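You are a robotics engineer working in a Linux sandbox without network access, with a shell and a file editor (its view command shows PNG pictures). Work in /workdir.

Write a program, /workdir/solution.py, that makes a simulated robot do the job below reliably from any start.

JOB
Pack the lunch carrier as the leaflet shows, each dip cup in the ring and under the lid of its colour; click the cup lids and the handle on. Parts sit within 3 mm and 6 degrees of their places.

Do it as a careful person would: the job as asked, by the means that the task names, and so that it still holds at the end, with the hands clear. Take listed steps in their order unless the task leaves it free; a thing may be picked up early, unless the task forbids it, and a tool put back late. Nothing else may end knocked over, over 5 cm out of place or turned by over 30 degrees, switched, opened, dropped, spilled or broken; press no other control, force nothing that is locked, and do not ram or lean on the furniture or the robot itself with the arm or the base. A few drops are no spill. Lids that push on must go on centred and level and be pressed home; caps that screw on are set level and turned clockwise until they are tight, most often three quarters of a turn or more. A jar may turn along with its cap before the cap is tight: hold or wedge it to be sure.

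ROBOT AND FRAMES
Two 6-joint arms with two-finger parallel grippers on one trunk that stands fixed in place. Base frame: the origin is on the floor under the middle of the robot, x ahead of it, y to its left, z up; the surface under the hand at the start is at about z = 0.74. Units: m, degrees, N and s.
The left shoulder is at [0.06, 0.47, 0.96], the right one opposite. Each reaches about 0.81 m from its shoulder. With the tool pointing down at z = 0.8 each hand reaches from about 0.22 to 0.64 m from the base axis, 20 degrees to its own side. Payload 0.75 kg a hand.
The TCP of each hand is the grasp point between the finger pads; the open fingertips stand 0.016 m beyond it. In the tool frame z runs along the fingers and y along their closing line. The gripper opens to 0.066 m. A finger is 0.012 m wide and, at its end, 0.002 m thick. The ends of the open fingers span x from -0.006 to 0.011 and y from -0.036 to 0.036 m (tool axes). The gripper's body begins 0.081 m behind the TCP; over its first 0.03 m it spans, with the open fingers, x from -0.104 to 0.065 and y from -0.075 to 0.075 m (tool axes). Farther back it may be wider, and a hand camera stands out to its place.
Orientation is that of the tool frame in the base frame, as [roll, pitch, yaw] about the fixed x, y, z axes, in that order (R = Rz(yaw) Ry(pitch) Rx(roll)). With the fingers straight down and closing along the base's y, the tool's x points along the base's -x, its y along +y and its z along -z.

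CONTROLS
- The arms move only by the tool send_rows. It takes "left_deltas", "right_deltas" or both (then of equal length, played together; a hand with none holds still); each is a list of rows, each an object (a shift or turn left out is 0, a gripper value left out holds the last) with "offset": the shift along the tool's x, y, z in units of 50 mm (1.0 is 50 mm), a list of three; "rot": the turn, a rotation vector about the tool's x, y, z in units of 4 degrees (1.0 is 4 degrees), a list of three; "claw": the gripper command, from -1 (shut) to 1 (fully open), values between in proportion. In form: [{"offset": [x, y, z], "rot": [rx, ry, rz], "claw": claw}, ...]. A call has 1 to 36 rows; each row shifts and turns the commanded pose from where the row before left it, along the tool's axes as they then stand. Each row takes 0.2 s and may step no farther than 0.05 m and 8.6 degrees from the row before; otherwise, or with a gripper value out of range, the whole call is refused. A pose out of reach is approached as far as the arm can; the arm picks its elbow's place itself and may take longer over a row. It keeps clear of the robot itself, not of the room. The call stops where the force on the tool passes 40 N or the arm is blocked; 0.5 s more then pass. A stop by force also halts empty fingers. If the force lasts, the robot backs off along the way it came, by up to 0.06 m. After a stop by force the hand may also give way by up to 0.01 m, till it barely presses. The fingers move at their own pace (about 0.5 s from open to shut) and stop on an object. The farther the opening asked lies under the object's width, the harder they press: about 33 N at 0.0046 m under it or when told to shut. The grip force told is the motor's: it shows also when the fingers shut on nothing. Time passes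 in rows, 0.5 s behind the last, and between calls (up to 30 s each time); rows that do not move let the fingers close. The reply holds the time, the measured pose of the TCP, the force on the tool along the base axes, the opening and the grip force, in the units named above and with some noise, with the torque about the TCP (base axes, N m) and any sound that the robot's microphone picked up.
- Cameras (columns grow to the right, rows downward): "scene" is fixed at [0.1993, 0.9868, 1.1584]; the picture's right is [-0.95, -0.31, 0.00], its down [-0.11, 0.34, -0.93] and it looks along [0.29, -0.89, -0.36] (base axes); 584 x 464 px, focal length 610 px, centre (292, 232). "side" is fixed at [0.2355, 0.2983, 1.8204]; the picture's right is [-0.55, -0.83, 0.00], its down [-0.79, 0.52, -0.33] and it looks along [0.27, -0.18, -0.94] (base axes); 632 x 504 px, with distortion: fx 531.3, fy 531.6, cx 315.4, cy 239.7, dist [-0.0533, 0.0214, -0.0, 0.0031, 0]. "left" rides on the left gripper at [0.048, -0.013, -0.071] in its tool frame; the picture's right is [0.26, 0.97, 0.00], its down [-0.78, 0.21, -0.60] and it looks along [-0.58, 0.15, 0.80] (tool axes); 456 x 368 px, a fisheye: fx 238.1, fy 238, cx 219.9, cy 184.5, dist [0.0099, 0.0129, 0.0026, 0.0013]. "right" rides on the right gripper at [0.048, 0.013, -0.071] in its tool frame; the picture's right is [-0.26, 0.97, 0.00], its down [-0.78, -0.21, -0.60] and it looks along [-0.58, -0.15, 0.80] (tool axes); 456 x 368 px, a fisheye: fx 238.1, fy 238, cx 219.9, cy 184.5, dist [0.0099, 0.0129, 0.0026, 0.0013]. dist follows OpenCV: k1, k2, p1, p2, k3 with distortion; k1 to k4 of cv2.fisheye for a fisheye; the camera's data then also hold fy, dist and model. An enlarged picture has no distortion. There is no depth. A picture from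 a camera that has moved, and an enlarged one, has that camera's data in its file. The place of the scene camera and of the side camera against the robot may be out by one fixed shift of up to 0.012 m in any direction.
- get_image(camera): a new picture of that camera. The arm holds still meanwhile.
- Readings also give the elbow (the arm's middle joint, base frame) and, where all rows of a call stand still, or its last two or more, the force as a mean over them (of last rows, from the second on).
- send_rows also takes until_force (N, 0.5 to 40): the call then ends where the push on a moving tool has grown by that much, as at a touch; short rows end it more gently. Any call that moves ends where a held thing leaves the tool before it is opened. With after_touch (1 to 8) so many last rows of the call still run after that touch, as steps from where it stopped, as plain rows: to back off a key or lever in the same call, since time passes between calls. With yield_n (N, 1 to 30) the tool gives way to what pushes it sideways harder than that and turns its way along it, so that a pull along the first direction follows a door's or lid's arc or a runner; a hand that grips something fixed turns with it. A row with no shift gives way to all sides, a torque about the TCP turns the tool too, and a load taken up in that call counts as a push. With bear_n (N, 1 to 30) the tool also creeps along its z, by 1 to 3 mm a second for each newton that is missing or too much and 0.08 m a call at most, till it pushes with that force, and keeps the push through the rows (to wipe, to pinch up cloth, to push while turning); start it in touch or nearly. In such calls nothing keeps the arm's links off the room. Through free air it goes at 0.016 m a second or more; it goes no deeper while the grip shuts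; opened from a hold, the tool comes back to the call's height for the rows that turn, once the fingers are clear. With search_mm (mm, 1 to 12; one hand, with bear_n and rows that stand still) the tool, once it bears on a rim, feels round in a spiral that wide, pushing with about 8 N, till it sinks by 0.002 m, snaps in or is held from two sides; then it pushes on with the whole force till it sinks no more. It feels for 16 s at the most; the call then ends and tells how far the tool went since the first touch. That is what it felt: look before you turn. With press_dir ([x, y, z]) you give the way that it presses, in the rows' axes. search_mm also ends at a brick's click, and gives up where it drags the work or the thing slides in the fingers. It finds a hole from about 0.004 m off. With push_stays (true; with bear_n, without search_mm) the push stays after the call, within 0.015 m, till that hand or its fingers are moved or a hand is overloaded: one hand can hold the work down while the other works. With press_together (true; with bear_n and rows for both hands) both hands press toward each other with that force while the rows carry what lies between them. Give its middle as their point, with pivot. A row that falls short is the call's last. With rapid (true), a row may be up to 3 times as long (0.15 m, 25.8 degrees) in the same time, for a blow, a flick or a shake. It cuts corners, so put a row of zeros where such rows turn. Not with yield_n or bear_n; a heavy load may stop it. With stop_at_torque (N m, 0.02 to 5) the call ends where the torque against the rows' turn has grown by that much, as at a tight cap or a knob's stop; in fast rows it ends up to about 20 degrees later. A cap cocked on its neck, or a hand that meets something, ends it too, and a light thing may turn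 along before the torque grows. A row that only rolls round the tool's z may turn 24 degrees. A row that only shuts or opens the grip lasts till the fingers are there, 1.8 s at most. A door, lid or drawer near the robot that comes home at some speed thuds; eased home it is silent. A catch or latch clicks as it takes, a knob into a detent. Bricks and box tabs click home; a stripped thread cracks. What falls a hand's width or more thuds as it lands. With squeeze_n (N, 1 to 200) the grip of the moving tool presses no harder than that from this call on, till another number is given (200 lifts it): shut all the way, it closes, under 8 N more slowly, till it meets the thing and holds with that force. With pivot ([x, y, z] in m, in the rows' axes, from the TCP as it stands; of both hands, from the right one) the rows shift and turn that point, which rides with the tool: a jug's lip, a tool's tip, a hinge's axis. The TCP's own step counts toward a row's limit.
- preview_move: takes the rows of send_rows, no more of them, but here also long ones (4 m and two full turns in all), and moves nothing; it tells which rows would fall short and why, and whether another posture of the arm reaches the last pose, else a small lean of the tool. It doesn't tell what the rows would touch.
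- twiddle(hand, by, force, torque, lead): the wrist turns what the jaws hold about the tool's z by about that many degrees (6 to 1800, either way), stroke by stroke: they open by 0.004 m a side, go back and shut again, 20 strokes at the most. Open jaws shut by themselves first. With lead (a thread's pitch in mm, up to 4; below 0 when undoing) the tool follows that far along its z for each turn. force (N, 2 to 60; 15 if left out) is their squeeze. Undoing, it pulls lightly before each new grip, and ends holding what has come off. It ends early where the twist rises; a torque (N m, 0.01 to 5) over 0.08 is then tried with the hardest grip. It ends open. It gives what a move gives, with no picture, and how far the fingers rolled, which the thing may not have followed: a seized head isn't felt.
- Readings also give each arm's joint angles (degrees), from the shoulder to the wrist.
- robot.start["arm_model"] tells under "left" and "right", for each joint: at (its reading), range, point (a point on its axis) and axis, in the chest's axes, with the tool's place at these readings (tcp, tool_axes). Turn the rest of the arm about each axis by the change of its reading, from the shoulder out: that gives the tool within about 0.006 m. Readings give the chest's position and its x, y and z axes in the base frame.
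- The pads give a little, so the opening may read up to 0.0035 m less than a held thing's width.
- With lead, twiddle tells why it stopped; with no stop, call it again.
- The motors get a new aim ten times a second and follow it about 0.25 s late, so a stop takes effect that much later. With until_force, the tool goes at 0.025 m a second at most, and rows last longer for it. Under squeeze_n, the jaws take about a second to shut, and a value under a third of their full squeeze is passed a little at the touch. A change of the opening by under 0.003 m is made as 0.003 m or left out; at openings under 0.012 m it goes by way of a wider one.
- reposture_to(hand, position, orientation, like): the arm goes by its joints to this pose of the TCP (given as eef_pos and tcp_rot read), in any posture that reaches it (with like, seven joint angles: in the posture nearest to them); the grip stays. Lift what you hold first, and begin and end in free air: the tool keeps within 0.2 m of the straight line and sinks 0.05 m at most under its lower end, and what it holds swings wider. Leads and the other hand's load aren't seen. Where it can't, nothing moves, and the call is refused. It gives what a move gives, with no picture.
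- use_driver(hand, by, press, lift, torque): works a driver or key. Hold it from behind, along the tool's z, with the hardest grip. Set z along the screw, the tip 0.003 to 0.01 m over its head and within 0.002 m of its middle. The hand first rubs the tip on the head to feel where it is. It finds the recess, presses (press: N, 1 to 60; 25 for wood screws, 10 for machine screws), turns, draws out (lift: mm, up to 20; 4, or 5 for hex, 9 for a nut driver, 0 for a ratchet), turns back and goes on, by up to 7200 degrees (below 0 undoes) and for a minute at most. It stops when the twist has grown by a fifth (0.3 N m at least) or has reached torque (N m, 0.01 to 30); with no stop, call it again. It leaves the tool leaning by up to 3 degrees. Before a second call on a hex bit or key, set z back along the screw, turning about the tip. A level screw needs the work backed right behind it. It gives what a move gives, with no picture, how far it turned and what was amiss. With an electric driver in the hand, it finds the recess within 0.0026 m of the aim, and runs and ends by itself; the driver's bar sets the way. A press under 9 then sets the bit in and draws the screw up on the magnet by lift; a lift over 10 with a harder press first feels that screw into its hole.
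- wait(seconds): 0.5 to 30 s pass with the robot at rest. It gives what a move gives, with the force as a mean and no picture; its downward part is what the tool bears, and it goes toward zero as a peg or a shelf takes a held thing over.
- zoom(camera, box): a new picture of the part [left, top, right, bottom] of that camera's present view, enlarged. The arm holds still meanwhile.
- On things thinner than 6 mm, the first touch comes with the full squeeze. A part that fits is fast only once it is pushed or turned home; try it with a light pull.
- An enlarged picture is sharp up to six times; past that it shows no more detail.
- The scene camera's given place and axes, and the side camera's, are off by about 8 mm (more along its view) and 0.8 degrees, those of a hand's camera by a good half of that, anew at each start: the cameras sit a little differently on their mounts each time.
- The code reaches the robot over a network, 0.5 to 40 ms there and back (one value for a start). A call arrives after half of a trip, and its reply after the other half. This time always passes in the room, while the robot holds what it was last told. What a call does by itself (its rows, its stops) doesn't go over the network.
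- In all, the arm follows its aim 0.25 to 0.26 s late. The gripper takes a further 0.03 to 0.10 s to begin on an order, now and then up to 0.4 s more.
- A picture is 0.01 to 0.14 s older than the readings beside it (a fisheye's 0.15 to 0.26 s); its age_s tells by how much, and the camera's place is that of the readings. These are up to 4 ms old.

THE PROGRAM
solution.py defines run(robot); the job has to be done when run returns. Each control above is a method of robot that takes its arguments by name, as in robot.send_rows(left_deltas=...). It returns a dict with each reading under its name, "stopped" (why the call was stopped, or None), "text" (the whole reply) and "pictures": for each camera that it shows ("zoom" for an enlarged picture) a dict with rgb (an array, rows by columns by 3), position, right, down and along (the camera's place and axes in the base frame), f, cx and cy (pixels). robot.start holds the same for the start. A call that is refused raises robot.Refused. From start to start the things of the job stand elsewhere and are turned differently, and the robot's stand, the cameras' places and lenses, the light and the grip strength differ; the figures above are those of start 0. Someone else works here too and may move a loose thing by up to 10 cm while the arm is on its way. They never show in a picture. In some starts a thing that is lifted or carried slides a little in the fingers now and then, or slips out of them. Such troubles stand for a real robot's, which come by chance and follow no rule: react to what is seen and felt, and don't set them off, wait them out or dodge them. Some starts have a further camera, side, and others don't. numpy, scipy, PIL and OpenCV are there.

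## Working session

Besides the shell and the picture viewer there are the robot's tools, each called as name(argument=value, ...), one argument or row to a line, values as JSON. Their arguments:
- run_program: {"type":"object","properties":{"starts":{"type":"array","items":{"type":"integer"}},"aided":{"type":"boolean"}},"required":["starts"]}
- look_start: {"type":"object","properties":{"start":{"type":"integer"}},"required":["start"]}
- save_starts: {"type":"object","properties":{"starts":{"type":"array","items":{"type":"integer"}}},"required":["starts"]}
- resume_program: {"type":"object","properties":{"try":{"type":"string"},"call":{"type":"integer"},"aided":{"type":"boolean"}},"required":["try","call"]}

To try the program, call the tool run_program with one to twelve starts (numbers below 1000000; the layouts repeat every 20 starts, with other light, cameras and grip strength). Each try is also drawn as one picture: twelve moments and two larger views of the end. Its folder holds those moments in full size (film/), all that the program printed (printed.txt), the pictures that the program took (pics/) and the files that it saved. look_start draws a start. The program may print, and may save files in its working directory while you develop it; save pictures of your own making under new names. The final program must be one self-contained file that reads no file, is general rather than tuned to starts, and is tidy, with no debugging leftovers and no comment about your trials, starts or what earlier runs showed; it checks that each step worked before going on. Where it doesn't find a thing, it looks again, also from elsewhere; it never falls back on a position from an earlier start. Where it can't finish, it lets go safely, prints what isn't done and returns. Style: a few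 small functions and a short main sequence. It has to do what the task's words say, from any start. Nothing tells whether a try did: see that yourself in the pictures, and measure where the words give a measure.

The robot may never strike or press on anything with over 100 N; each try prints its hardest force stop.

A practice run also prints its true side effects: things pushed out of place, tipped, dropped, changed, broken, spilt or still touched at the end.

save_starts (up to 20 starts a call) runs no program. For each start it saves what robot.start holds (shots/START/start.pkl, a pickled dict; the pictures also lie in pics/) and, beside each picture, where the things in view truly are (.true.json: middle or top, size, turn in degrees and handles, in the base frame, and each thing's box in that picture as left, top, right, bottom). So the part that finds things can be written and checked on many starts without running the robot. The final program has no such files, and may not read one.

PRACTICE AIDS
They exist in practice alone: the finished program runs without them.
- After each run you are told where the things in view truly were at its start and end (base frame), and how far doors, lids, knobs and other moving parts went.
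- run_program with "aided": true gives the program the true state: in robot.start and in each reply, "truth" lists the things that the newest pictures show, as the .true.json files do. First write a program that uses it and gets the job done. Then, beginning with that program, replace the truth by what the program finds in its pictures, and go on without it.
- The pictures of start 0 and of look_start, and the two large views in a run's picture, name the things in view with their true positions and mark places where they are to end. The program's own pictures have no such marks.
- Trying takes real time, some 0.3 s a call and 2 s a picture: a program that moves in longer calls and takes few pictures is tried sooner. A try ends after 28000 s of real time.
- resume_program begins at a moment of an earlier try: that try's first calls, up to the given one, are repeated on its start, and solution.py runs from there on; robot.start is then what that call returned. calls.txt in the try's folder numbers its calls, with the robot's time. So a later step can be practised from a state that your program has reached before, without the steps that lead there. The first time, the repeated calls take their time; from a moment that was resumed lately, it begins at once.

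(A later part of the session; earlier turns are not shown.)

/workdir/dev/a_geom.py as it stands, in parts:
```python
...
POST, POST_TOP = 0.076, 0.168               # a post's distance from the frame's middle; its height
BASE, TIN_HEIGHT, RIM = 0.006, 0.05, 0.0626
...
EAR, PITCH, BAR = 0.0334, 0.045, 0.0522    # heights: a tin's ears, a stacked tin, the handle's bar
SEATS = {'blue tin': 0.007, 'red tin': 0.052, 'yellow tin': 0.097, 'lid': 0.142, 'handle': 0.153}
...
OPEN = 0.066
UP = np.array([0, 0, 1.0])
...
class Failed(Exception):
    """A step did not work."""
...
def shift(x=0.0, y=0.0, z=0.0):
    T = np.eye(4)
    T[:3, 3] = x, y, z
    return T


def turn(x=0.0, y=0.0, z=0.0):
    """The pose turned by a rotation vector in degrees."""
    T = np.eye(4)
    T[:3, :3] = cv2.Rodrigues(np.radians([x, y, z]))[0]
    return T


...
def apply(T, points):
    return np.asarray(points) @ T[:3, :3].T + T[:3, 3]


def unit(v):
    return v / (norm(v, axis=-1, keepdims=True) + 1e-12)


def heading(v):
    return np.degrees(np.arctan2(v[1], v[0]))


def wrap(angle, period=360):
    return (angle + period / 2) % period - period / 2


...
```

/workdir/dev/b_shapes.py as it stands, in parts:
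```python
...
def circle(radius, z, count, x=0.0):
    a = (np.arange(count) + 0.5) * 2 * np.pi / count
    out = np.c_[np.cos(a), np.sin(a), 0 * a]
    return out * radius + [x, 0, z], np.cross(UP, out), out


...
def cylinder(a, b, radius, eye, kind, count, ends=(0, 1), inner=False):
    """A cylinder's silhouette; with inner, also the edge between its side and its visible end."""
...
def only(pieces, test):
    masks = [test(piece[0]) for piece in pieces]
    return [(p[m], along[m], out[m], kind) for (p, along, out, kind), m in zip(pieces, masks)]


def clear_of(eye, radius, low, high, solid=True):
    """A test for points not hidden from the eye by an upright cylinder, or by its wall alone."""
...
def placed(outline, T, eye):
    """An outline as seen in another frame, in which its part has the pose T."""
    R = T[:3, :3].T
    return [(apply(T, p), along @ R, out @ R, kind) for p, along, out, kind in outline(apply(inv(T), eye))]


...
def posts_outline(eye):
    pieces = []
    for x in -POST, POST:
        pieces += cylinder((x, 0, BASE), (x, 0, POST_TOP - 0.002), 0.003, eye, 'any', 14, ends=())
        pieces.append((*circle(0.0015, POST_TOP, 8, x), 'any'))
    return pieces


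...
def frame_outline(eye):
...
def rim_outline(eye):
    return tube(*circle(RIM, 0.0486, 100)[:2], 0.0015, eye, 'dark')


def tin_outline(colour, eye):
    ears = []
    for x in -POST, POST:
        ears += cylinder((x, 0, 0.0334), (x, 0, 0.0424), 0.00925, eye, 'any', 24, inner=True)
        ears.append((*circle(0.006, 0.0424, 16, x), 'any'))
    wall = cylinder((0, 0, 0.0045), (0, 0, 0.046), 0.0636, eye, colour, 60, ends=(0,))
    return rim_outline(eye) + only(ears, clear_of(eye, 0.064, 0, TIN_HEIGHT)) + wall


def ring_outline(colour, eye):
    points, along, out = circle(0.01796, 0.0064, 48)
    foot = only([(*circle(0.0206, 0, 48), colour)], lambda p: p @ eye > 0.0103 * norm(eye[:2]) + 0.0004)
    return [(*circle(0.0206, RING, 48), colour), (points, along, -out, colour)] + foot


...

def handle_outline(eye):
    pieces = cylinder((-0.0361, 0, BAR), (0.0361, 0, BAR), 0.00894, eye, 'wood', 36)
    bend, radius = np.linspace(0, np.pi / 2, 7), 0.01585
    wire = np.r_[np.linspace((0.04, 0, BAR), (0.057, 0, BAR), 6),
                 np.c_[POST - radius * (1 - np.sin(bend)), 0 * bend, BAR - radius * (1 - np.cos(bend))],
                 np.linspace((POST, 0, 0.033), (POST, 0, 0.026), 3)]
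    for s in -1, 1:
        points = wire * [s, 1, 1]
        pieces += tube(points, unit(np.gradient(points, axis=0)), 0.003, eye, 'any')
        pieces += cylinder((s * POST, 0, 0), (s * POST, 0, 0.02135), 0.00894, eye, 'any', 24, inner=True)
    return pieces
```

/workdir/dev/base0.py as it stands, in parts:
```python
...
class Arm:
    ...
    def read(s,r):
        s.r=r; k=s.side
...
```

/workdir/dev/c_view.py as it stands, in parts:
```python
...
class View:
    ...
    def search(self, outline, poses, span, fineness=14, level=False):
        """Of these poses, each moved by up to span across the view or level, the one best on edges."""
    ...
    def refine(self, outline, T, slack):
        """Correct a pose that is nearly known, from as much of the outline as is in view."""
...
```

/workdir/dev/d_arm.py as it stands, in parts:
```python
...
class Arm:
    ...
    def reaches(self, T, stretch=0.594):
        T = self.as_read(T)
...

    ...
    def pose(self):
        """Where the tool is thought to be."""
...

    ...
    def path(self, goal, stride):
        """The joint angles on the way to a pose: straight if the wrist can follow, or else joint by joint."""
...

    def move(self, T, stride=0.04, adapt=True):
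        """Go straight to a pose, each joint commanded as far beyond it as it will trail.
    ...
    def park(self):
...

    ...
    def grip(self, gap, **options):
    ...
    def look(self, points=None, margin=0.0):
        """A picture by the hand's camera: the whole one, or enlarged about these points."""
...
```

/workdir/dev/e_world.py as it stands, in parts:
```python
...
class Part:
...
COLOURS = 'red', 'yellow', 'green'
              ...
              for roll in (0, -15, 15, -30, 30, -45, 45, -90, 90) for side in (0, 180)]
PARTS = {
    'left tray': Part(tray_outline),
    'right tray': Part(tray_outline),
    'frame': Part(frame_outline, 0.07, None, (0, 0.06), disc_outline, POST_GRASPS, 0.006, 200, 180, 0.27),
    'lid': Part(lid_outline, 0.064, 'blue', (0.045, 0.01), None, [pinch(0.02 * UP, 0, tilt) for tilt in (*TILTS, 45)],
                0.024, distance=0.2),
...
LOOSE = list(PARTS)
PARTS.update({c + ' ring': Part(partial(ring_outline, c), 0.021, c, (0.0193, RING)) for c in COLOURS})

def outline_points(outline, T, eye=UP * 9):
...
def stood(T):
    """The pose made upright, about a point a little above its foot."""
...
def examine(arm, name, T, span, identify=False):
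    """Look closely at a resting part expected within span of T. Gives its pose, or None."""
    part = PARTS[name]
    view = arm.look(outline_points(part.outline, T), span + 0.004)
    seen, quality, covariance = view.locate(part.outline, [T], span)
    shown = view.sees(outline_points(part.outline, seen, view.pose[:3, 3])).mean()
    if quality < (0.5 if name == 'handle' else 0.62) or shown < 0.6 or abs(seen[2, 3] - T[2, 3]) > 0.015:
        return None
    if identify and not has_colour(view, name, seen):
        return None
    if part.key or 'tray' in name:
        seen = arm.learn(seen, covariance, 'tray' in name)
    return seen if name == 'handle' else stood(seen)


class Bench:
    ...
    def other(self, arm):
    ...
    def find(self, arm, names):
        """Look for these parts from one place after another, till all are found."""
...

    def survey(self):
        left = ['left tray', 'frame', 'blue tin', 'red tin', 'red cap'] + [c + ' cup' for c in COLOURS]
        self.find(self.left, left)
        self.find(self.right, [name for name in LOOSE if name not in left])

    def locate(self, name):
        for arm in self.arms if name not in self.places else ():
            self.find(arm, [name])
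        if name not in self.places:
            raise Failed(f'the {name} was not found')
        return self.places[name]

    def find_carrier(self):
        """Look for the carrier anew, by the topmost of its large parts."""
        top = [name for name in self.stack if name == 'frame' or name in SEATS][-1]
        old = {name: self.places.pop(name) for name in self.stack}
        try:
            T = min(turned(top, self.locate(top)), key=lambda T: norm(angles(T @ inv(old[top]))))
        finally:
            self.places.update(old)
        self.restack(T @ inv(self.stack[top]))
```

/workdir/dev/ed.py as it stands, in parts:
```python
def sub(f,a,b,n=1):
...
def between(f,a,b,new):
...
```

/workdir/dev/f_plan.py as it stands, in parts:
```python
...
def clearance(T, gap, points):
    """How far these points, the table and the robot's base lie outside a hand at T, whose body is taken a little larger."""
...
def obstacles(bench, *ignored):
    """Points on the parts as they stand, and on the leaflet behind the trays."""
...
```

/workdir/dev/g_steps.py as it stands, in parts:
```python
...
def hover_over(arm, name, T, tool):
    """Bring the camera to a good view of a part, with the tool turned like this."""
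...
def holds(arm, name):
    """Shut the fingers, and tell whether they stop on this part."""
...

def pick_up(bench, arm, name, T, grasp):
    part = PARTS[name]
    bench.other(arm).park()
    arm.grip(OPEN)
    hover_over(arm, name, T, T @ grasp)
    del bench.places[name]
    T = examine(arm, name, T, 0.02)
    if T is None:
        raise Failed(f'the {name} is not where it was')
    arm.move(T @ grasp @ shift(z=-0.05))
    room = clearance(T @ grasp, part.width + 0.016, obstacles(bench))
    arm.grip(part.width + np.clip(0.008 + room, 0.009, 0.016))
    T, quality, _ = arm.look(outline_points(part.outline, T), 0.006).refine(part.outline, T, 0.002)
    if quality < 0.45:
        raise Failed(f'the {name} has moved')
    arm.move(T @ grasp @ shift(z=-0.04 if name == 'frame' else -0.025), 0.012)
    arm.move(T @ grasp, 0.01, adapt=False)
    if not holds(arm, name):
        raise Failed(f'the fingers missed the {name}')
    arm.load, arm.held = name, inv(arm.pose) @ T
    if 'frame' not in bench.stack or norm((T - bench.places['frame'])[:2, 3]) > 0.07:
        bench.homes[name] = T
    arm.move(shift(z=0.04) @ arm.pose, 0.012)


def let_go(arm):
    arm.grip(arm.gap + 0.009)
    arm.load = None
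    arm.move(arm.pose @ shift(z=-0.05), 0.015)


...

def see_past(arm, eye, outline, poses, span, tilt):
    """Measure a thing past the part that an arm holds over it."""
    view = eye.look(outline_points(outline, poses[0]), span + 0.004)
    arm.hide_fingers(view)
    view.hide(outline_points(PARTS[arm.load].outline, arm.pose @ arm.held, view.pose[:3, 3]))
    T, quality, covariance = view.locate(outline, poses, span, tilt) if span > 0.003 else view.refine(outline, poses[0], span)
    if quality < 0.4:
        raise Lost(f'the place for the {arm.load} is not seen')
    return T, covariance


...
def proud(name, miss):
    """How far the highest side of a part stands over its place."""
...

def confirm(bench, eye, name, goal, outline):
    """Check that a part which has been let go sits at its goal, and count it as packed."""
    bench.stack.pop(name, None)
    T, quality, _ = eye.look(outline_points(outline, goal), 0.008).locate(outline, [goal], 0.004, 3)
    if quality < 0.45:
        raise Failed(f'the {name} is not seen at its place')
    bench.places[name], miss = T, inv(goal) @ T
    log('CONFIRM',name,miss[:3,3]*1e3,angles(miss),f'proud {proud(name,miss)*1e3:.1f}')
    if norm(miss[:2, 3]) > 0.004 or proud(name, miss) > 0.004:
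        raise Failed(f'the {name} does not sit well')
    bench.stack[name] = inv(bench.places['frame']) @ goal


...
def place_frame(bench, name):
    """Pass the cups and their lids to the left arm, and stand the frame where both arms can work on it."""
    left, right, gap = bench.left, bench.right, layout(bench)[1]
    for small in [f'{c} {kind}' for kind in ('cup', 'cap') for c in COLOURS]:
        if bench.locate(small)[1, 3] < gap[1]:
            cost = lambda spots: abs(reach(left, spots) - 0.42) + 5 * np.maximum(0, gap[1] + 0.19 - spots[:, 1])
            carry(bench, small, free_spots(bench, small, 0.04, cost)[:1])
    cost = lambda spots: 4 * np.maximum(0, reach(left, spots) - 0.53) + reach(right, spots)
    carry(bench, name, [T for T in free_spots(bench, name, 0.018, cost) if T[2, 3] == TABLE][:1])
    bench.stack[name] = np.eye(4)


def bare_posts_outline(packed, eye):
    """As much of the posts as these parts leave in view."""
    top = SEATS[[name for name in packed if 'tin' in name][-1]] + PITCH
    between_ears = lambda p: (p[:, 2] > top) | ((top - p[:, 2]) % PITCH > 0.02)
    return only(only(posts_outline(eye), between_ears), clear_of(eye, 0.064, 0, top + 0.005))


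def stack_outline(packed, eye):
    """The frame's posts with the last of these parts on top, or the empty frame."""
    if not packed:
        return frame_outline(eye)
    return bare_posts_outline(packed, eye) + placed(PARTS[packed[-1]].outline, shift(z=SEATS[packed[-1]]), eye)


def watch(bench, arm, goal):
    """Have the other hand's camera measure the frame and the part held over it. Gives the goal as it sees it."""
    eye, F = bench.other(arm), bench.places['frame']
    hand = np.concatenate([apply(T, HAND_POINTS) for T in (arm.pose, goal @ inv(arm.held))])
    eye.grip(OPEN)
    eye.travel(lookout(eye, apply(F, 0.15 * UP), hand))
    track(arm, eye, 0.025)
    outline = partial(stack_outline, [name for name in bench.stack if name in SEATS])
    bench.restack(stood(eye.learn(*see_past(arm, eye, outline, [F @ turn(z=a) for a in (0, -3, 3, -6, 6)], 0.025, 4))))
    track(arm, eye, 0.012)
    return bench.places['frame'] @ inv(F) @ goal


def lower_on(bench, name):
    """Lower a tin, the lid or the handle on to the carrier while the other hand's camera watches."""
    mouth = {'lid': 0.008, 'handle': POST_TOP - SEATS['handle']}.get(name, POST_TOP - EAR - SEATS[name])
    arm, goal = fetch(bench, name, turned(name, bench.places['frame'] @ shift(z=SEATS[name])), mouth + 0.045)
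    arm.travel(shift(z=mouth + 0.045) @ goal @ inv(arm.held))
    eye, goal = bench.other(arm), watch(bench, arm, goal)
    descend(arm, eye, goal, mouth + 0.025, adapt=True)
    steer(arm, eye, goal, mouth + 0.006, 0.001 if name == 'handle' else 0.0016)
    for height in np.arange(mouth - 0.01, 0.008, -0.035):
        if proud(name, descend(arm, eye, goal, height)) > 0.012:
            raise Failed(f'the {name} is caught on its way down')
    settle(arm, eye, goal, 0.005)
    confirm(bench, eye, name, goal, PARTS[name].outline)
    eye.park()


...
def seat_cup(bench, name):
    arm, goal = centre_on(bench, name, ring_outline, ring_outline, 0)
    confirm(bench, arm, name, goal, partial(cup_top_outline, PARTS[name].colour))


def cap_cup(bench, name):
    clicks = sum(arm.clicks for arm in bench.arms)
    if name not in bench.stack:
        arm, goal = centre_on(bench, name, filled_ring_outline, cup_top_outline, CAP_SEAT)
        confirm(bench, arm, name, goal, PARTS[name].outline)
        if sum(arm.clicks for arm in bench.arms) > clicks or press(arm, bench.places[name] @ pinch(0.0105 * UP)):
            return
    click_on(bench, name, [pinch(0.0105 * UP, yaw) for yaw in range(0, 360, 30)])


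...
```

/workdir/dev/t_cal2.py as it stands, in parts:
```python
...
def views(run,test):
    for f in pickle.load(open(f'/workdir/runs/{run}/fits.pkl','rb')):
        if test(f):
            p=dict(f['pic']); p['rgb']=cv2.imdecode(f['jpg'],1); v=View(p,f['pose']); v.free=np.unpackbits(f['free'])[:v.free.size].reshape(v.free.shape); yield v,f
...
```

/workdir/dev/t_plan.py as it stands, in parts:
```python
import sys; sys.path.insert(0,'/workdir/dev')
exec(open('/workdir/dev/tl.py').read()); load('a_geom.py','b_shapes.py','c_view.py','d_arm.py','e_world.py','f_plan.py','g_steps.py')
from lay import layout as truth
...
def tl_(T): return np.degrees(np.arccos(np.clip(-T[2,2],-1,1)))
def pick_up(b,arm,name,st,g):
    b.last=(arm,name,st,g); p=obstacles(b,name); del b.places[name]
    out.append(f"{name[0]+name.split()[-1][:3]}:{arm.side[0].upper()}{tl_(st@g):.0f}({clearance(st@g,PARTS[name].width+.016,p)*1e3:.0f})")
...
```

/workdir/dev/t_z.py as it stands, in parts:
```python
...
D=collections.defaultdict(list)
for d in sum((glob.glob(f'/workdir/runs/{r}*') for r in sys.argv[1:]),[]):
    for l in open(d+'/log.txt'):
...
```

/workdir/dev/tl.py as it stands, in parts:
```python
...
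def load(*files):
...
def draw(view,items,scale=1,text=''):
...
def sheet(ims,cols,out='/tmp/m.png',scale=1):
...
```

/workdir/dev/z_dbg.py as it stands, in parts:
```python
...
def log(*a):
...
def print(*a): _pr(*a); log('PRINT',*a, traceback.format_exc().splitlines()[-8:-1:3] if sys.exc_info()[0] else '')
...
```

View /tmp/m.png

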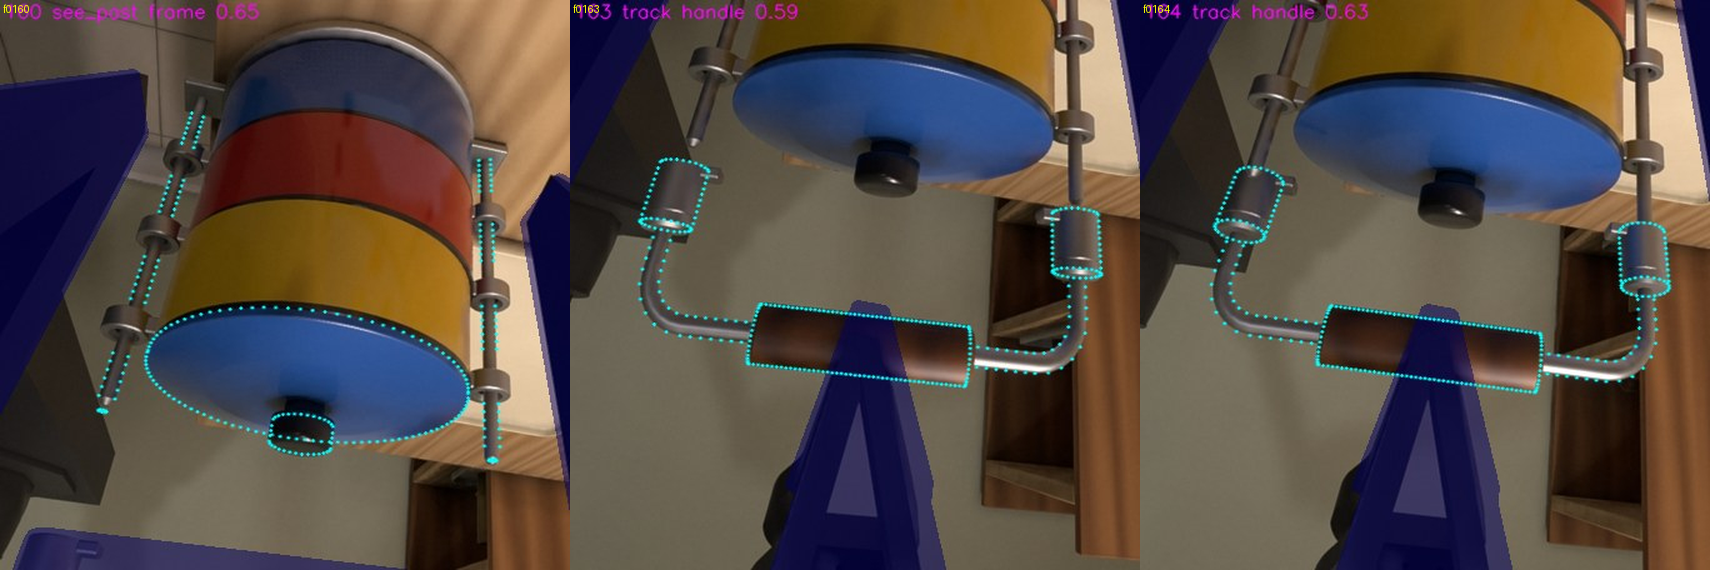

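```bash
cd /workdir/dev; cat > t_watch.py <<'EOF'
__name__='x'
exec(open('/workdir/dev/t_cal2.py').read())
load('a_geom.py','b_shapes.py','c_view.py','d_arm.py','e_world.py','f_plan.py','g_steps.py')
import re,os
def truths(run):
    R={}
    for l in open(f'/workdir/runs/{run}/log.txt'):
        m=re.search(r'fit#(\d+) .*\| true \[([^\]]*)\] yaw (\S+)',l)
        if m: R[int(m[1])]=(np.array(m[2].split(),float),float(m[3]))
    return R
def cases(runs):
    for run in runs:
        tr=truths(run); F=pickle.load(open(f'/workdir/runs/{run}/fits.pkl','rb'))
        for v,f in views(run,lambda f:f['who']=='see_past' and f['name']=='frame'):
            nxt=[g for g in F if f['n']<g['n']<=f['n']+3 and g['who']=='track'][1:]
            if not nxt: continue
            name=nxt[0]['name']; pk=list(SEATS)[:list(SEATS).index(name)]
            half={'handle':.031,'lid':.0155}.get(name,.025)
            e=np.mean([np.r_[apply(g['T'],half*UP)*1e3-tr[g['n']][0],wrap(heading(g['T'][:,0])-tr[g['n']][1],180)] for g in nxt],0)
            yield run,v,f,name,pk,e,tr[f['n']]
def err(T,t,e,name):
    d=np.r_[apply(stood(T),.084*UP)*1e3-t[0],wrap(heading(T[:,0])-t[1],180)]-e
    d[:2]=d[:2]+(apply(T,.16*UP)-apply(stood(T),.16*UP))[:2]*1e3
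    return d if name!='lid' else d*[1,1,1,0]
def ears_outline(eye):
    ears = []
    for x in -POST, POST:
        ears += cylinder((x, 0, 0.0334), (x, 0, 0.0424), 0.00925, eye, 'any', 24, inner=True)
        ears.append((*circle(0.006, 0.0424, 16, x), 'any'))
    return ears
def v2(packed,eye):
    if not packed: return frame_outline(eye)
    lower=[p for n in packed[:-1] for p in placed(ears_outline,shift(z=SEATS[n]),eye)]
    return stack_outline(packed,eye)+only(lower,clear_of(eye,.064,0,SEATS[packed[-1]]+.005))
if sys.argv[1:]:
  ims=[]
  for run,v,f,name,pk,e,t in cases([os.path.basename(d) for r in sys.argv[1:] for d in sorted(glob.glob(f'/workdir/runs/{r}*'))]):
    out=[]
    for o in stack_outline,v2:
        o=partial(o,pk); T,q,c=v.locate(o,[f['T0']@turn(z=a) for a in (0,-3,3,-6,6)],.025,4); out+=[err(T,t,e,name),f'{q:.2f}']
    print(run[-6:],f'{name:10}',*out,f'elev {np.degrees(np.arcsin(unit(v.pose[:3,3]-apply(T,.16*UP))[2])):.0f}')
    if name=='handle': ims.append(draw(v,[(o,T,(255,255,0))],1.2))
  sheet(ims[:3],3)
EOF
OMP_NUM_THREADS=1 python t_watch.py 034 031
```

```text
start0 blue tin   [-0.2  0.4  2.5  0.7] 0.78 [-0.2  0.4  2.5  0.7] 0.78 elev 37
start0 red tin    [ 0.1  0.1 -0.6  0.1] 0.65 [ 0.1  0.1 -0.6  0.1] 0.65 elev 37
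start0 yellow tin [-0.1 -0.8 -0.7 -0.6] 0.70 [-0.1 -0.5 -0.9 -0.4] 0.66 elev 17
start0 lid        [-0.6  0.8  0.1 -0. ] 0.61 [-0.6  0.7  0.1 -0. ] 0.58 elev 35
start0 handle     [-0.8 -0.4 -0.1  1.9] 0.67 [-0.7  0.2  0.5 -0.2] 0.57 elev 36
start2 blue tin   [ 0.4 -0.1  1.7  1.1] 0.72 [ 0.4 -0.1  1.7  1.1] 0.72 elev 34
start2 red tin    [ 0.5 -1.4 -2.7  0.1] 0.65 [ 0.5 -1.4 -2.7  0.1] 0.65 elev 35
start2 yellow tin [ 0.2 -0.6 -0.3  0.4] 0.61 [ 0.2 -0.7 -0.4  0.4] 0.60 elev 38
start2 lid        [ 0.3  0.4 -0.7  0. ] 0.67 [ 0.3  0.3 -0.8  0. ] 0.62 elev 39
start2 handle     [ 2.1  0.1  0.7 -2.6] 0.67 [ 2.1 -0.3  0.3 -0.5] 0.58 elev 38
start4 blue tin   [ 0.2 -1.5  0.2  0.9] 0.72 [ 0.2 -1.5  0.2  0.9] 0.72 elev 41
start4 red tin    [-0.2 -1.1 -1.3  0.1] 0.60 [-0.2 -1.1 -1.3  0.1] 0.60 elev 40
start4 yellow tin [ 0.2 -1.1 -0.4 -0. ] 0.58 [ 0.2 -1.2 -0.4 -0.1] 0.57 elev 39
start4 lid        [-0.8  0.  -1.1  0. ] 0.67 [-0.7  0.  -1.1  0. ] 0.62 elev 19
start4 handle     [-1.6 -0.1 -0.8  3.2] 0.66 [-1.   0.6 -0.5 -0.2] 0.52 elev 19
start4 handle     [-0.7  0.5 -0.9  3.4] 0.65 [-0.3  1.  -0.8  0.1] 0.52 elev 19
start4 handle     [-0.5  0.5 -0.5  3.1] 0.64 [-0.   1.  -0.4  0.3] 0.53 elev 19
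start5 blue tin   [0.7 0.2 2.1 0.5] 0.78 [0.7 0.2 2.1 0.5] 0.78 elev 37
start5 red tin    [ 0.7 -0.8 -0.9  0.3] 0.68 [ 0.7 -0.8 -0.9  0.3] 0.68 elev 37
start5 yellow tin [ 0.2 -0.1 -1.5  0.9] 0.66 [ 0.3 -0.3 -1.7  0.7] 0.60 elev 37
start6 blue tin   [-0.9 -0.9  1.4  1.1] 0.72 [-0.9 -0.9  1.4  1.1] 0.72 elev 39
start6 red tin    [ 0.5 -0.4 -1.3  0.8] 0.55 [ 0.5 -0.4 -1.3  0.8] 0.55 elev 39
start6 yellow tin [ 1.  -2.   2.   0.3] 0.59 [ 1.  -2.3  2.   0.2] 0.57 elev 36
start1 handle     [-0.1 -0.4 -0.5  0.5] 0.63 [-0.1 -0.5 -0.5  0.7] 0.56 elev 41
```

```bash
cd /workdir/dev
cat > /tmp/e.py <<'EOF'
import sys; sys.path.insert(0,'/workdir/dev')
from ed import *
between('b_shapes.py','def tin_outline','def ring_outline','''def ears_outline(eye):
    pieces = []
    for x in -POST, POST:
        pieces += cylinder((x, 0, EAR), (x, 0, 0.0424), 0.00925, eye, 'any', 24, inner=True)
        pieces.append((*circle(0.006, 0.0424, 16, x), 'any'))
    return pieces


def tin_outline(colour, eye):
    wall = cylinder((0, 0, 0.0045), (0, 0, 0.046), 0.0636, eye, colour, 60, ends=(0,))
    return rim_outline(eye) + only(ears_outline(eye), clear_of(eye, 0.064, 0, TIN_HEIGHT)) + wall


''')
between('g_steps.py','def bare_posts_outline','def watch','')
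sub('b_shapes.py','''24, inner=True)
    return pieces


''' if False else 'def handle_outline','''def stack_outline(packed, eye):
    """The frame with these tins, and perhaps the lid, packed into it."""
    if not packed:
        return frame_outline(eye)
    top = SEATS[packed[:3][-1]] + PITCH
    pieces = only(posts_outline(eye), lambda p: (p[:, 2] > top) | ((top - p[:, 2]) % PITCH > 0.02))
    for name in packed[:-1]:
        pieces += placed(ears_outline, shift(z=SEATS[name]), eye)
    return only(pieces, clear_of(eye, 0.064, 0, top + 0.005)) + placed(PARTS[packed[-1]].outline, shift(z=SEATS[packed[-1]]), eye)


def handle_outline''')
sub('e_world.py',"quality < (0.5 if name == 'handle' else 0.62)","quality < (0.5 if name.endswith(('handle', 'cap')) else 0.62)")
between('e_world.py','    def survey(self)','    def find_carrier','''    def survey(self):
        """Find all the parts; each arm begins with its tray, which tells it how its camera leans."""
        left = ['frame', 'blue tin', 'red tin', 'red cap'] + [c + ' cup' for c in COLOURS]
        for arm, names in (self.left, left), (self.right, [name for name in LOOSE if name not in left]):
            self.find(arm, [arm.side + ' tray'])
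            self.find(arm, names)

    def locate(self, name):
        for arm in self.arms[::-1] if name in self.homes and self.homes[name][1, 3] < 0 else self.arms:
            if name not in self.places:
                self.find(arm, [name])
        if name not in self.places:
            raise Failed(f'the {name} was not found')
        return self.places[name]

''')
sub('e_world.py',"""PARTS = {
    'left tray': Part(tray_outline),
    'right tray': Part(tray_outline),
""","PARTS = {\n")
sub('e_world.py',"PARTS.update({c + ' ring'","PARTS.update({side + ' tray': Part(tray_outline) for side in ('left', 'right')})\nPARTS.update({c + ' ring'")
between('g_steps.py','def pick_up','def let_go','''def pick_up(bench, arm, name, T, grasp):
    part = PARTS[name]
    bench.other(arm).park()
    arm.grip(OPEN)
    hover_over(arm, name, T, T @ grasp)
    if 'frame' not in bench.stack or norm((T - bench.places['frame'])[:2, 3]) > 0.07:
        bench.homes[name] = T
    del bench.places[name]
    T = examine(arm, name, T, 0.02)
    if T is None:
        raise Failed(f'the {name} is not where it was')
    room = clearance(T @ grasp, part.width + 0.016, obstacles(bench))
    if room < -0.007 or not arm.reaches(shift(z=0.03) @ T @ grasp, 0.597):
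        bench.places[name] = T
        raise Failed(f'the {name} has to be taken in another way')
    arm.move(T @ grasp @ shift(z=-0.05))
    arm.grip(part.width + np.clip(0.008 + room, 0.009, 0.016))
    T, quality, _ = arm.look(outline_points(part.outline, T), 0.006).refine(part.outline, T, 0.002)
    if quality < 0.45:
        raise Failed(f'the {name} has moved')
    arm.move(T @ grasp @ shift(z=-0.04 if name == 'frame' else -0.025), 0.012)
    arm.move(T @ grasp, 0.01, adapt=False)
    if not holds(arm, name):
        raise Failed(f'the fingers missed the {name}')
    arm.load, arm.held = name, inv(arm.pose) @ T
    arm.move(shift(z=0.04) @ arm.pose, 0.012)


''')
sub('g_steps.py',"def confirm(bench, eye, name, goal, outline):","def confirm(bench, eye, name, goal, outline, within):")
sub('g_steps.py',"proud(name, miss) > 0.004:\n        raise Failed(f'the {name} does not sit","proud(name, miss) > within:\n        raise Failed(f'the {name} does not sit")
sub('g_steps.py',"norm(miss[:2, 3]) > 0.004 or proud","norm(miss[:2, 3]) > 0.005 or proud")
sub('g_steps.py',"confirm(bench, eye, name, goal, PARTS[name].outline)","confirm(bench, eye, name, goal, PARTS[name].outline, 0.006 if name == 'handle' else 0.004)")
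sub('g_steps.py',"PARTS[name].colour))\n","PARTS[name].colour), 0.006)\n")
sub('g_steps.py',"confirm(bench, arm, name, goal, PARTS[name].outline)","confirm(bench, arm, name, goal, PARTS[name].outline, 0.006)")
sub('g_steps.py',"if bench.locate(small)[1, 3] < gap[1]:","if bench.locate(small)[1, 3] < gap[1] + 0.11:")
sub('g_steps.py',"np.arange(mouth - 0.01, 0.008, -0.035)","np.arange(mouth - 0.008, 0.005, -0.035)")
EOF
python /tmp/e.py; grep -n "LOOSE" *.py | grep -v "^t_\|^p1\|^e[0-9]"; sed -i 's/pick_up(b,arm,name,st,g):$/pick_up(b,arm,name,st,g):/' t_plan.py; OMP_NUM_THREADS=1 python t_plan.py 6 3 | cut -c1-250; ./mk.sh
```

```text
e_world.py:45:LOOSE = list(PARTS)
e_world.py:165:        for arm, names in (self.left, left), (self.right, [name for name in LOOSE if name not in left]):
6 ycap:R0(21)->0.26,0.01(27) ycap:L0(27)->0.43,0.25(12) gcap:R0(12)->0.26,0.01(27) gcap:L24(17)->0.43,0.40(9) ffra:L0(115)->0.31,0.01(45)
    btin:L0(26)0(17)w56 rtin:L0(49)0(17)w56 ytin:R0(24)0(29)w56
    rcup:L12(20)12(6) ycup:L12(17)12(7) gcup:L12(21)12(6) rcap:L0(32)0(4) ycap:L12(59)12(8) gcap:L0(24)0(4)
    rcup:L12(20)12(6) ycup:L12(17)12(7) gcup:L12(21)12(6) rcap:L0(32)0(4) ycap:L0(71)0(4) gcap:L12(15)12(7)
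    llid:R0(55)0(26)w44 hhan:R0(52)0(28)w47 46s
3 ycap:R0(14)->0.26,0.02(24) ycap:L0(16)->0.43,0.35(12) gcap:R0(12)->0.26,0.02(24) gcap:L24(26)->0.43,0.50(9) ffra:L0(85)->0.31,0.06(45)
    btin:L0(26)0(17)w56 rtin:L0(49)0(17)w56 ytin:R0(16)0(29)w56
    rcup:L12(16)12(6) ycup:L12(12)12(7) gcup:L12(30)12(6) rcap:L0(32)0(4) ycap:L12(63)12(8) gcap:L0(34)0(4)
    rcup:L12(16)12(6) ycup:L12(12)12(7) gcup:L12(30)12(6) rcap:L0(32)0(4) ycap:L0(71)0(4) gcap:L12(19)12(7)
    llid:R12(34)12(22)w44 hhan:R15(55)15(23)w48 42s
```

run_program(
  starts=[1,7,8,9,10,11,12,13],
  aided=true,
)

```text
start 1: the program ran to its end; ended at 985 s after 629 calls; force stops 0; side effects: none; picture: runs/035_start1/film.png
truly, at the start (base frame, m): carrier frame middle [0.486, 0.112, 0.824], turned -5.0 degrees; blue rice tin middle [0.35, 0.43, 0.769], turned -90.0 degrees; red adobo tin middle [0.51, 0.43, 0.769], turned -90.0 degrees; yellow dip tin middle [0.333, -0.108, 0.769], turned -84.0 degrees; red dip cup middle [0.572, 0.309, 0.757], turned 117.0 degrees; yellow dip cup middle [0.322, 0.306, 0.757], turned -108.0 degrees; green dip cup middle [0.465, 0.285, 0.757], turned -90.0 degrees; carrier lid middle [0.508, -0.125, 0.759], turned 83.0 degrees; red cup lid middle [0.397, 0.285, 0.749], turned -90.0 degrees; yellow cup lid middle [0.426, -0.373, 0.745], turned -71.0 degrees; green cup lid middle [0.543, -0.248, 0.749], turned -170.0 degrees; carrier handle middle [0.339, -0.294, 0.755], turned 118.0 degrees; carrier lid tray middle [0.43, -0.19, 0.748], turned -90.0 degrees; rice and adobo tray middle [0.43, 0.38, 0.746], turned -90.0 degrees
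truly, at the end (base frame, m): carrier frame middle [0.283, 0.04, 0.824], turned 5.0 degrees; blue rice tin middle [0.284, 0.04, 0.772], turned -175.0 degrees; red adobo tin middle [0.284, 0.04, 0.817], turned -175.0 degrees; yellow dip tin middle [0.283, 0.04, 0.862], turned 5.0 degrees; red dip cup middle [0.256, 0.02, 0.858], turned -24.0 degrees; yellow dip cup middle [0.281, 0.073, 0.858], turned 8.0 degrees; green dip cup middle [0.314, 0.025, 0.858], turned -85.0 degrees; carrier lid middle [0.284, 0.041, 0.897], turned 104.0 degrees; red cup lid middle [0.256, 0.02, 0.871], turned -116.0 degrees; yellow cup lid middle [0.281, 0.073, 0.871], turned -130.0 degrees; green cup lid middle [0.314, 0.025, 0.871], turned -161.0 degrees; carrier handle middle [0.284, 0.04, 0.922], turned -175.0 degrees; rice and adobo tray middle [0.43, 0.38, 0.746], turned -90.0 degrees; carrier lid tray middle [0.43, -0.19, 0.748], turned -90.0 degrees
Trouble: the green cup does not slip into place.

start 7: the program ran to its end; ended at 931 s after 577 calls; force stops 0; side effects: none; picture: runs/035_start7/film.png
truly, at the start (base frame, m): carrier frame middle [0.471, 0.096, 0.824], turned -12.0 degrees; blue rice tin middle [0.4, 0.43, 0.769], turned -90.0 degrees; red adobo tin middle [0.56, 0.43, 0.769], turned -90.0 degrees; yellow dip tin middle [0.4, -0.145, 0.769], turned -90.0 degrees; red dip cup middle [0.592, 0.303, 0.757], turned -17.0 degrees; yellow dip cup middle [0.368, 0.305, 0.757], turned -58.0 degrees; green dip cup middle [0.515, 0.285, 0.757], turned -90.0 degrees; carrier lid middle [0.56, -0.14, 0.759], turned -90.0 degrees; red cup lid middle [0.454, 0.265, 0.749], turned -78.0 degrees; yellow cup lid middle [0.545, -0.243,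 0.749], turned 176.0 degrees; green cup lid middle [0.605, -0.265, 0.749], turned -90.0 degrees; carrier handle middle [0.365, -0.289, 0.755], turned -6.0 degrees; carrier lid tray middle [0.48, -0.19, 0.748], turned -90.0 degrees; rice and adobo tray middle [0.48, 0.38, 0.746], turned -90.0 degrees
truly, at the end (base frame, m): carrier frame middle [0.346, 0.056, 0.824], turned 1.0 degrees; blue rice tin middle [0.346, 0.055, 0.772], turned -179.0 degrees; red adobo tin middle [0.346, 0.055, 0.817], turned -179.0 degrees; yellow dip tin middle [0.347, 0.056, 0.862], turned 1.0 degrees; red dip cup middle [0.318, 0.038, 0.858], turned 173.0 degrees; yellow dip cup middle [0.346, 0.09, 0.858], turned 50.0 degrees; green dip cup middle [0.377, 0.04, 0.858], turned -95.0 degrees; carrier lid middle [0.347, 0.056, 0.897], turned -58.0 degrees; red cup lid middle [0.318, 0.038, 0.871], turned -107.0 degrees; yellow cup lid middle [0.346, 0.09, 0.871], turned -90.0 degrees; green cup lid middle [0.377, 0.04, 0.871], turned 3.0 degrees; carrier handle middle [0.346, 0.056, 0.922], turned -179.0 degrees; rice and adobo tray middle [0.483, 0.378, 0.746], turned -90.0 degrees; carrier lid tray middle [0.48, -0.19, 0.748], turned -90.0 degrees
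Trouble: the green cap has moved.

start 8: the program ran to its end; ended at 251 s after 145 calls; force stops 0; side effects: none; picture: runs/035_start8/film.png
truly, at the start (base frame, m): carrier frame middle [0.441, 0.147, 0.824], turned -108.0 degrees; blue rice tin middle [0.35, 0.48, 0.769], turned -90.0 degrees; red adobo tin middle [0.527, 0.44, 0.769], turned 1.0 degrees; yellow dip tin middle [0.35, -0.095, 0.769], turned -90.0 degrees; red dip cup middle [0.57, 0.303, 0.757], turned -5.0 degrees; yellow dip cup middle [0.285, 0.357, 0.757], turned -38.0 degrees; green dip cup middle [0.464, 0.313, 0.757], turned 39.0 degrees; carrier lid middle [0.51, -0.09, 0.759], turned -90.0 degrees; red cup lid middle [0.363, 0.358, 0.749], turned 91.0 degrees; yellow cup lid middle [0.497, -0.191, 0.749], turned 7.0 degrees; green cup lid middle [0.555, -0.215, 0.749], turned -90.0 degrees; carrier handle middle [0.375, -0.24, 0.775], turned 0.0 degrees; carrier lid tray middle [0.43, -0.14, 0.748], turned -90.0 degrees; rice and adobo tray middle [0.43, 0.43, 0.746], turned -90.0 degrees; lunch carrier leaflet middle [0.723, 0.044, 0.873], turned -94.0 degrees
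truly, at the end (base frame, m): carrier frame middle [0.298, 0.143, 0.824], turned 24.0 degrees; blue rice tin middle [0.35, 0.48, 0.769], turned -90.0 degrees; red adobo tin middle [0.527, 0.44, 0.769], turned 1.0 degrees; yellow dip tin middle [0.354, -0.093, 0.769], turned -89.0 degrees; red dip cup middle [0.57, 0.303, 0.757], turned -4.0 degrees; yellow dip cup middle [0.285, 0.357, 0.757], turned -38.0 degrees; green dip cup middle [0.464, 0.313, 0.757], turned 39.0 degrees; carrier lid middle [0.513, -0.086, 0.759], turned -89.0 degrees; red cup lid middle [0.363, 0.358, 0.749], turned 91.0 degrees; yellow cup lid middle [0.45, 0.519, 0.749], turned -6.0 degrees; green cup lid middle [0.433, 0.372, 0.749], turned -45.0 degrees; carrier handle middle [0.382, -0.238, 0.775], turned 1.0 degrees; carrier lid tray middle [0.436, -0.136, 0.748], turned -89.0 degrees; rice and adobo tray middle [0.43, 0.43, 0.746], turned -90.0 degrees
step 2 KeyError('frame')

start 9: the program ran to its end; ended at 871 s after 558 calls; force stops 0; side effects: none; picture: runs/035_start9/film.png
truly, at the start (base frame, m): carrier frame middle [0.495, 0.129, 0.824], turned -177.0 degrees; blue rice tin middle [0.4, 0.48, 0.769], turned -90.0 degrees; red adobo tin middle [0.56, 0.48, 0.769], turned -90.0 degrees; yellow dip tin middle [0.4, -0.095, 0.769], turned -90.0 degrees; red dip cup middle [0.556, 0.348, 0.757], turned 36.0 degrees; yellow dip cup middle [0.355, 0.32, 0.757], turned -162.0 degrees; green dip cup middle [0.481, 0.24, 0.754], turned 134.0 degrees; carrier lid middle [0.56, -0.09, 0.759], turned -90.0 degrees; red cup lid middle [0.447, 0.335, 0.749], turned -90.0 degrees; yellow cup lid middle [0.545, -0.238, 0.749], turned -90.0 degrees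; green cup lid middle [0.605, -0.215, 0.749], turned -90.0 degrees; carrier handle middle [0.425, -0.24, 0.775], turned 0.0 degrees; carrier lid tray middle [0.48, -0.14, 0.748], turned -90.0 degrees; rice and adobo tray middle [0.48, 0.43, 0.746], turned -90.0 degrees; lunch carrier leaflet middle [0.763, 0.142, 0.873], turned -89.0 degrees
truly, at the end (base frame, m): carrier frame middle [0.337, 0.082, 0.824], turned 178.0 degrees; blue rice tin middle [0.337, 0.081, 0.772], turned 178.0 degrees; red adobo tin middle [0.337, 0.081, 0.817], turned 178.0 degrees; yellow dip tin middle [0.337, 0.082, 0.862], turned -2.0 degrees; red dip cup middle [0.308, 0.065, 0.858], turned -109.0 degrees; yellow dip cup middle [0.339, 0.115, 0.858], turned -55.0 degrees; green dip cup middle [0.367, 0.063, 0.858], turned 128.0 degrees; carrier lid middle [0.337, 0.082, 0.897], turned -61.0 degrees; red cup lid middle [0.308, 0.065, 0.871], turned 73.0 degrees; yellow cup lid middle [0.339, 0.115, 0.871], turned 61.0 degrees; green cup lid middle [0.367, 0.063, 0.871], turned 26.0 degrees; carrier handle middle [0.337, 0.082, 0.922], turned -2.0 degrees; rice and adobo tray middle [0.484, 0.43, 0.746], turned -91.0 degrees; carrier lid tray middle [0.48, -0.14, 0.748], turned -90.0 degrees

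start 10: the program ran to its end; ended at 1325 s after 829 calls; force stops 0; side effects: none; picture: runs/035_start10/film.png
truly, at the start (base frame, m): carrier frame middle [0.482, 0.206, 0.824], turned 161.0 degrees; blue rice tin middle [0.4, 0.53, 0.769], turned -90.0 degrees; red adobo tin middle [0.56, 0.53, 0.769], turned -90.0 degrees; yellow dip tin middle [0.4, -0.045, 0.769], turned -90.0 degrees; red dip cup middle [0.606, 0.362, 0.757], turned 10.0 degrees; yellow dip cup middle [0.34, 0.399, 0.757], turned -44.0 degrees; green dip cup middle [0.518, 0.4, 0.757], turned 8.0 degrees; carrier lid middle [0.56, -0.04, 0.759], turned -90.0 degrees; red cup lid middle [0.447, 0.385, 0.749], turned -90.0 degrees; yellow cup lid middle [0.545, -0.188, 0.749], turned -90.0 degrees; green cup lid middle [0.605, -0.214, 0.749], turned -143.0 degrees; carrier handle middle [0.425, -0.19, 0.775], turned 0.0 degrees; carrier lid tray middle [0.48, -0.09, 0.748], turned -90.0 degrees; rice and adobo tray middle [0.48, 0.48, 0.746], turned -90.0 degrees; lunch carrier leaflet middle [0.768, 0.176, 0.873], turned -88.0 degrees
truly, at the end (base frame, m): carrier frame middle [0.35, 0.159, 0.824], turned -179.0 degrees; blue rice tin middle [0.351, 0.158, 0.772], turned -178.0 degrees; red adobo tin middle [0.351, 0.158, 0.817], turned -178.0 degrees; yellow dip tin middle [0.35, 0.158, 0.862], turned -178.0 degrees; red dip cup middle [0.38, 0.175, 0.858], turned 62.0 degrees; yellow dip cup middle [0.352, 0.124, 0.858], turned -159.0 degrees; green dip cup middle [0.321, 0.173, 0.858], turned 165.0 degrees; carrier lid middle [0.351, 0.157, 0.897], turned -103.0 degrees; red cup lid middle [0.38, 0.175, 0.871], turned -46.0 degrees; yellow cup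 lid middle [0.352, 0.124, 0.871], turned -75.0 degrees; green cup lid middle [0.321, 0.173, 0.871], turned -74.0 degrees; carrier handle middle [0.35, 0.159, 0.922], turned 1.0 degrees; rice and adobo tray middle [0.492, 0.479, 0.746], turned -91.0 degrees
Trouble: the green cap does not slip into place.
Trouble: the green cap does not slip into place.
Trouble: the green cap does not slip into place.
Trouble: the green cap does not slip into place.
Trouble: the green cap does not slip into place.

start 11: the program ran to its end; ended at 929 s after 597 calls; force stops 0; side effects: none; picture: runs/035_start11/film.png
truly, at the start (base frame, m): carrier frame middle [0.434, 0.233, 0.824], turned -3.0 degrees; blue rice tin middle [0.35, 0.53, 0.769], turned -90.0 degrees; red adobo tin middle [0.51, 0.53, 0.769], turned -90.0 degrees; yellow dip tin middle [0.35, -0.045, 0.769], turned -90.0 degrees; red dip cup middle [0.514, 0.378, 0.757], turned 176.0 degrees; yellow dip cup middle [0.31, 0.398, 0.757], turned 135.0 degrees; green dip cup middle [0.465, 0.385, 0.757], turned -90.0 degrees; carrier lid middle [0.51, -0.04, 0.759], turned -90.0 degrees; red cup lid middle [0.401, 0.359, 0.749], turned 71.0 degrees; yellow cup lid middle [0.445, -0.279, 0.745], turned 2.0 degrees; green cup lid middle [0.563, -0.142, 0.749], turned 5.0 degrees; carrier handle middle [0.375, -0.19, 0.775], turned 0.0 degrees; carrier lid tray middle [0.43, -0.09, 0.748], turned -90.0 degrees; rice and adobo tray middle [0.43, 0.48, 0.746], turned -90.0 degrees; lunch carrier leaflet middle [0.724, 0.18, 0.873], turned -87.0 degrees
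truly, at the end (base frame, m): carrier frame middle [0.303, 0.167, 0.824], turned 7.0 degrees; blue rice tin middle [0.303, 0.167, 0.772], turned -173.0 degrees; red adobo tin middle [0.303, 0.167, 0.817], turned -173.0 degrees; yellow dip tin middle [0.301, 0.167, 0.862], turned 7.0 degrees; red dip cup middle [0.275, 0.146, 0.858], turned 40.0 degrees; yellow dip cup middle [0.298, 0.2, 0.858], turned -96.0 degrees; green dip cup middle [0.333, 0.153, 0.858], turned -128.0 degrees; carrier lid middle [0.302, 0.167, 0.897], turned -98.0 degrees; red cup lid middle [0.275, 0.146, 0.871], turned -148.0 degrees; yellow cup lid middle [0.298, 0.2, 0.871], turned -152.0 degrees; green cup lid middle [0.333, 0.153, 0.871], turned 74.0 degrees; carrier handle middle [0.303, 0.167, 0.922], turned 7.0 degrees; rice and adobo tray middle [0.43, 0.48, 0.746], turned -90.0 degrees; carrier lid tray middle [0.428, -0.092, 0.748], turned -90.0 degrees
Trouble: the frame has moved.
Trouble: the blue tin does not sit well.
Trouble: the lid has to be taken in another way.

start 12: the program ran to its end; ended at 962 s after 655 calls; force stops 3, the hardest at 40 N; side effects: none; picture: runs/035_start12/film.png
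truly, at the start (base frame, m): carrier frame middle [0.576, 0.058, 0.824], turned -19.0 degrees; blue rice tin middle [0.45, 0.38, 0.769], turned -90.0 degrees; red adobo tin middle [0.61, 0.38, 0.769], turned -90.0 degrees; yellow dip tin middle [0.45, -0.195, 0.769], turned -90.0 degrees; red dip cup middle [0.649, 0.258, 0.757], turned 17.0 degrees; yellow dip cup middle [0.408, 0.212, 0.757], turned 56.0 degrees; green dip cup middle [0.565, 0.235, 0.757], turned -90.0 degrees; carrier lid middle [0.592, -0.217, 0.759], turned 0.0 degrees; red cup lid middle [0.509, 0.201, 0.749], turned -86.0 degrees; yellow cup lid middle [0.595, -0.338, 0.749], turned -90.0 degrees; green cup lid middle [0.655, -0.315, 0.749], turned -90.0 degrees; carrier handle middle [0.475, -0.34, 0.775], turned 0.0 degrees; carrier lid tray middle [0.53, -0.24, 0.748], turned -90.0 degrees; rice and adobo tray middle [0.53, 0.33, 0.746], turned -90.0 degrees
truly, at the end (base frame, m): carrier frame middle [0.379, 0.069, 0.824], turned 5.0 degrees; blue rice tin middle [0.379, 0.069, 0.772], turned -176.0 degrees; red adobo tin middle [0.38, 0.069, 0.817], turned -175.0 degrees; yellow dip tin middle [0.38, 0.069, 0.862], turned 5.0 degrees; red dip cup middle [0.352, 0.05, 0.858], turned -118.0 degrees; yellow dip cup middle [0.377, 0.103, 0.858], turned -164.0 degrees; green dip cup middle [0.411, 0.054, 0.858], turned -109.0 degrees; carrier lid middle [0.379, 0.069, 0.897], turned 35.0 degrees; red cup lid middle [0.352, 0.05, 0.871], turned -157.0 degrees; yellow cup lid middle [0.377, 0.103, 0.871], turned 82.0 degrees; green cup lid middle [0.411, 0.054, 0.871], turned -10.0 degrees; carrier handle middle [0.379, 0.069, 0.922], turned 5.0 degrees; rice and adobo tray middle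 [0.535, 0.329, 0.746], turned -89.0 degrees; carrier lid tray middle [0.528, -0.241, 0.748], turned -90.0 degrees
Trouble: the left arm stopped: stopped in row 3 (left hand): the force on the tool passed its limit at 40 N (the readings are from after the stop); the commanded pose is now the measured one.
Trouble: the left arm stopped: stopped in row 5 (left hand): the force on the tool passed its limit at 40 N (the readings are from after the stop); the commanded pose is now the measured one.
Trouble: the left arm stopped: stopped in row 4 (left hand): the force on the tool passed its limit at 40 N (the readings are from after the stop); the commanded pose is now the measured one.
Trouble: the red cup has to be taken in another way.

start 13: the program ran to its end; ended at 253 s after 148 calls; force stops 0; side effects: none; picture: runs/035_start13/film.png
truly, at the start (base frame, m): carrier frame middle [0.437, 0.11, 0.824], turned 0.0 degrees; blue rice tin middle [0.4, 0.48, 0.769], turned -90.0 degrees; red adobo tin middle [0.56, 0.48, 0.769], turned -90.0 degrees; yellow dip tin middle [0.4, -0.095, 0.769], turned -90.0 degrees; red dip cup middle [0.615, 0.295, 0.757], turned -10.0 degrees; yellow dip cup middle [0.359, 0.303, 0.757], turned -171.0 degrees; green dip cup middle [0.435, 0.25, 0.754], turned -4.0 degrees; carrier lid middle [0.56, -0.09, 0.759], turned -90.0 degrees; red cup lid middle [0.441, 0.353, 0.749], turned 17.0 degrees; yellow cup lid middle [0.545, -0.238, 0.749], turned -90.0 degrees; green cup lid middle [0.622, -0.224, 0.749], turned 51.0 degrees; carrier handle middle [0.362, -0.225, 0.755], turned 180.0 degrees; carrier lid tray middle [0.48, -0.14, 0.748], turned -90.0 degrees
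truly, at the end (base frame, m): carrier frame middle [0.338, 0.075, 0.83], turned 6.0 degrees; blue rice tin middle [0.4, 0.48, 0.769], turned -90.0 degrees; red adobo tin middle [0.56, 0.48, 0.769], turned -90.0 degrees; yellow dip tin middle [0.405, -0.095, 0.769], turned -90.0 degrees; red dip cup middle [0.615, 0.295, 0.757], turned -10.0 degrees; yellow dip cup middle [0.359, 0.303, 0.757], turned -171.0 degrees; green dip cup middle [0.435, 0.25, 0.754], turned -4.0 degrees; carrier lid middle [0.564, -0.091, 0.759], turned -90.0 degrees; red cup lid middle [0.441, 0.353, 0.749], turned 17.0 degrees; yellow cup lid middle [0.519, 0.337, 0.749], turned 47.0 degrees; green cup lid middle [0.479, 0.409, 0.749], turned 140.0 degrees; carrier handle middle [0.367, -0.225, 0.755], turned 180.0 degrees; carrier lid tray middle [0.485, -0.14, 0.748], turned -90.0 degrees
step 2 KeyError('frame')
```

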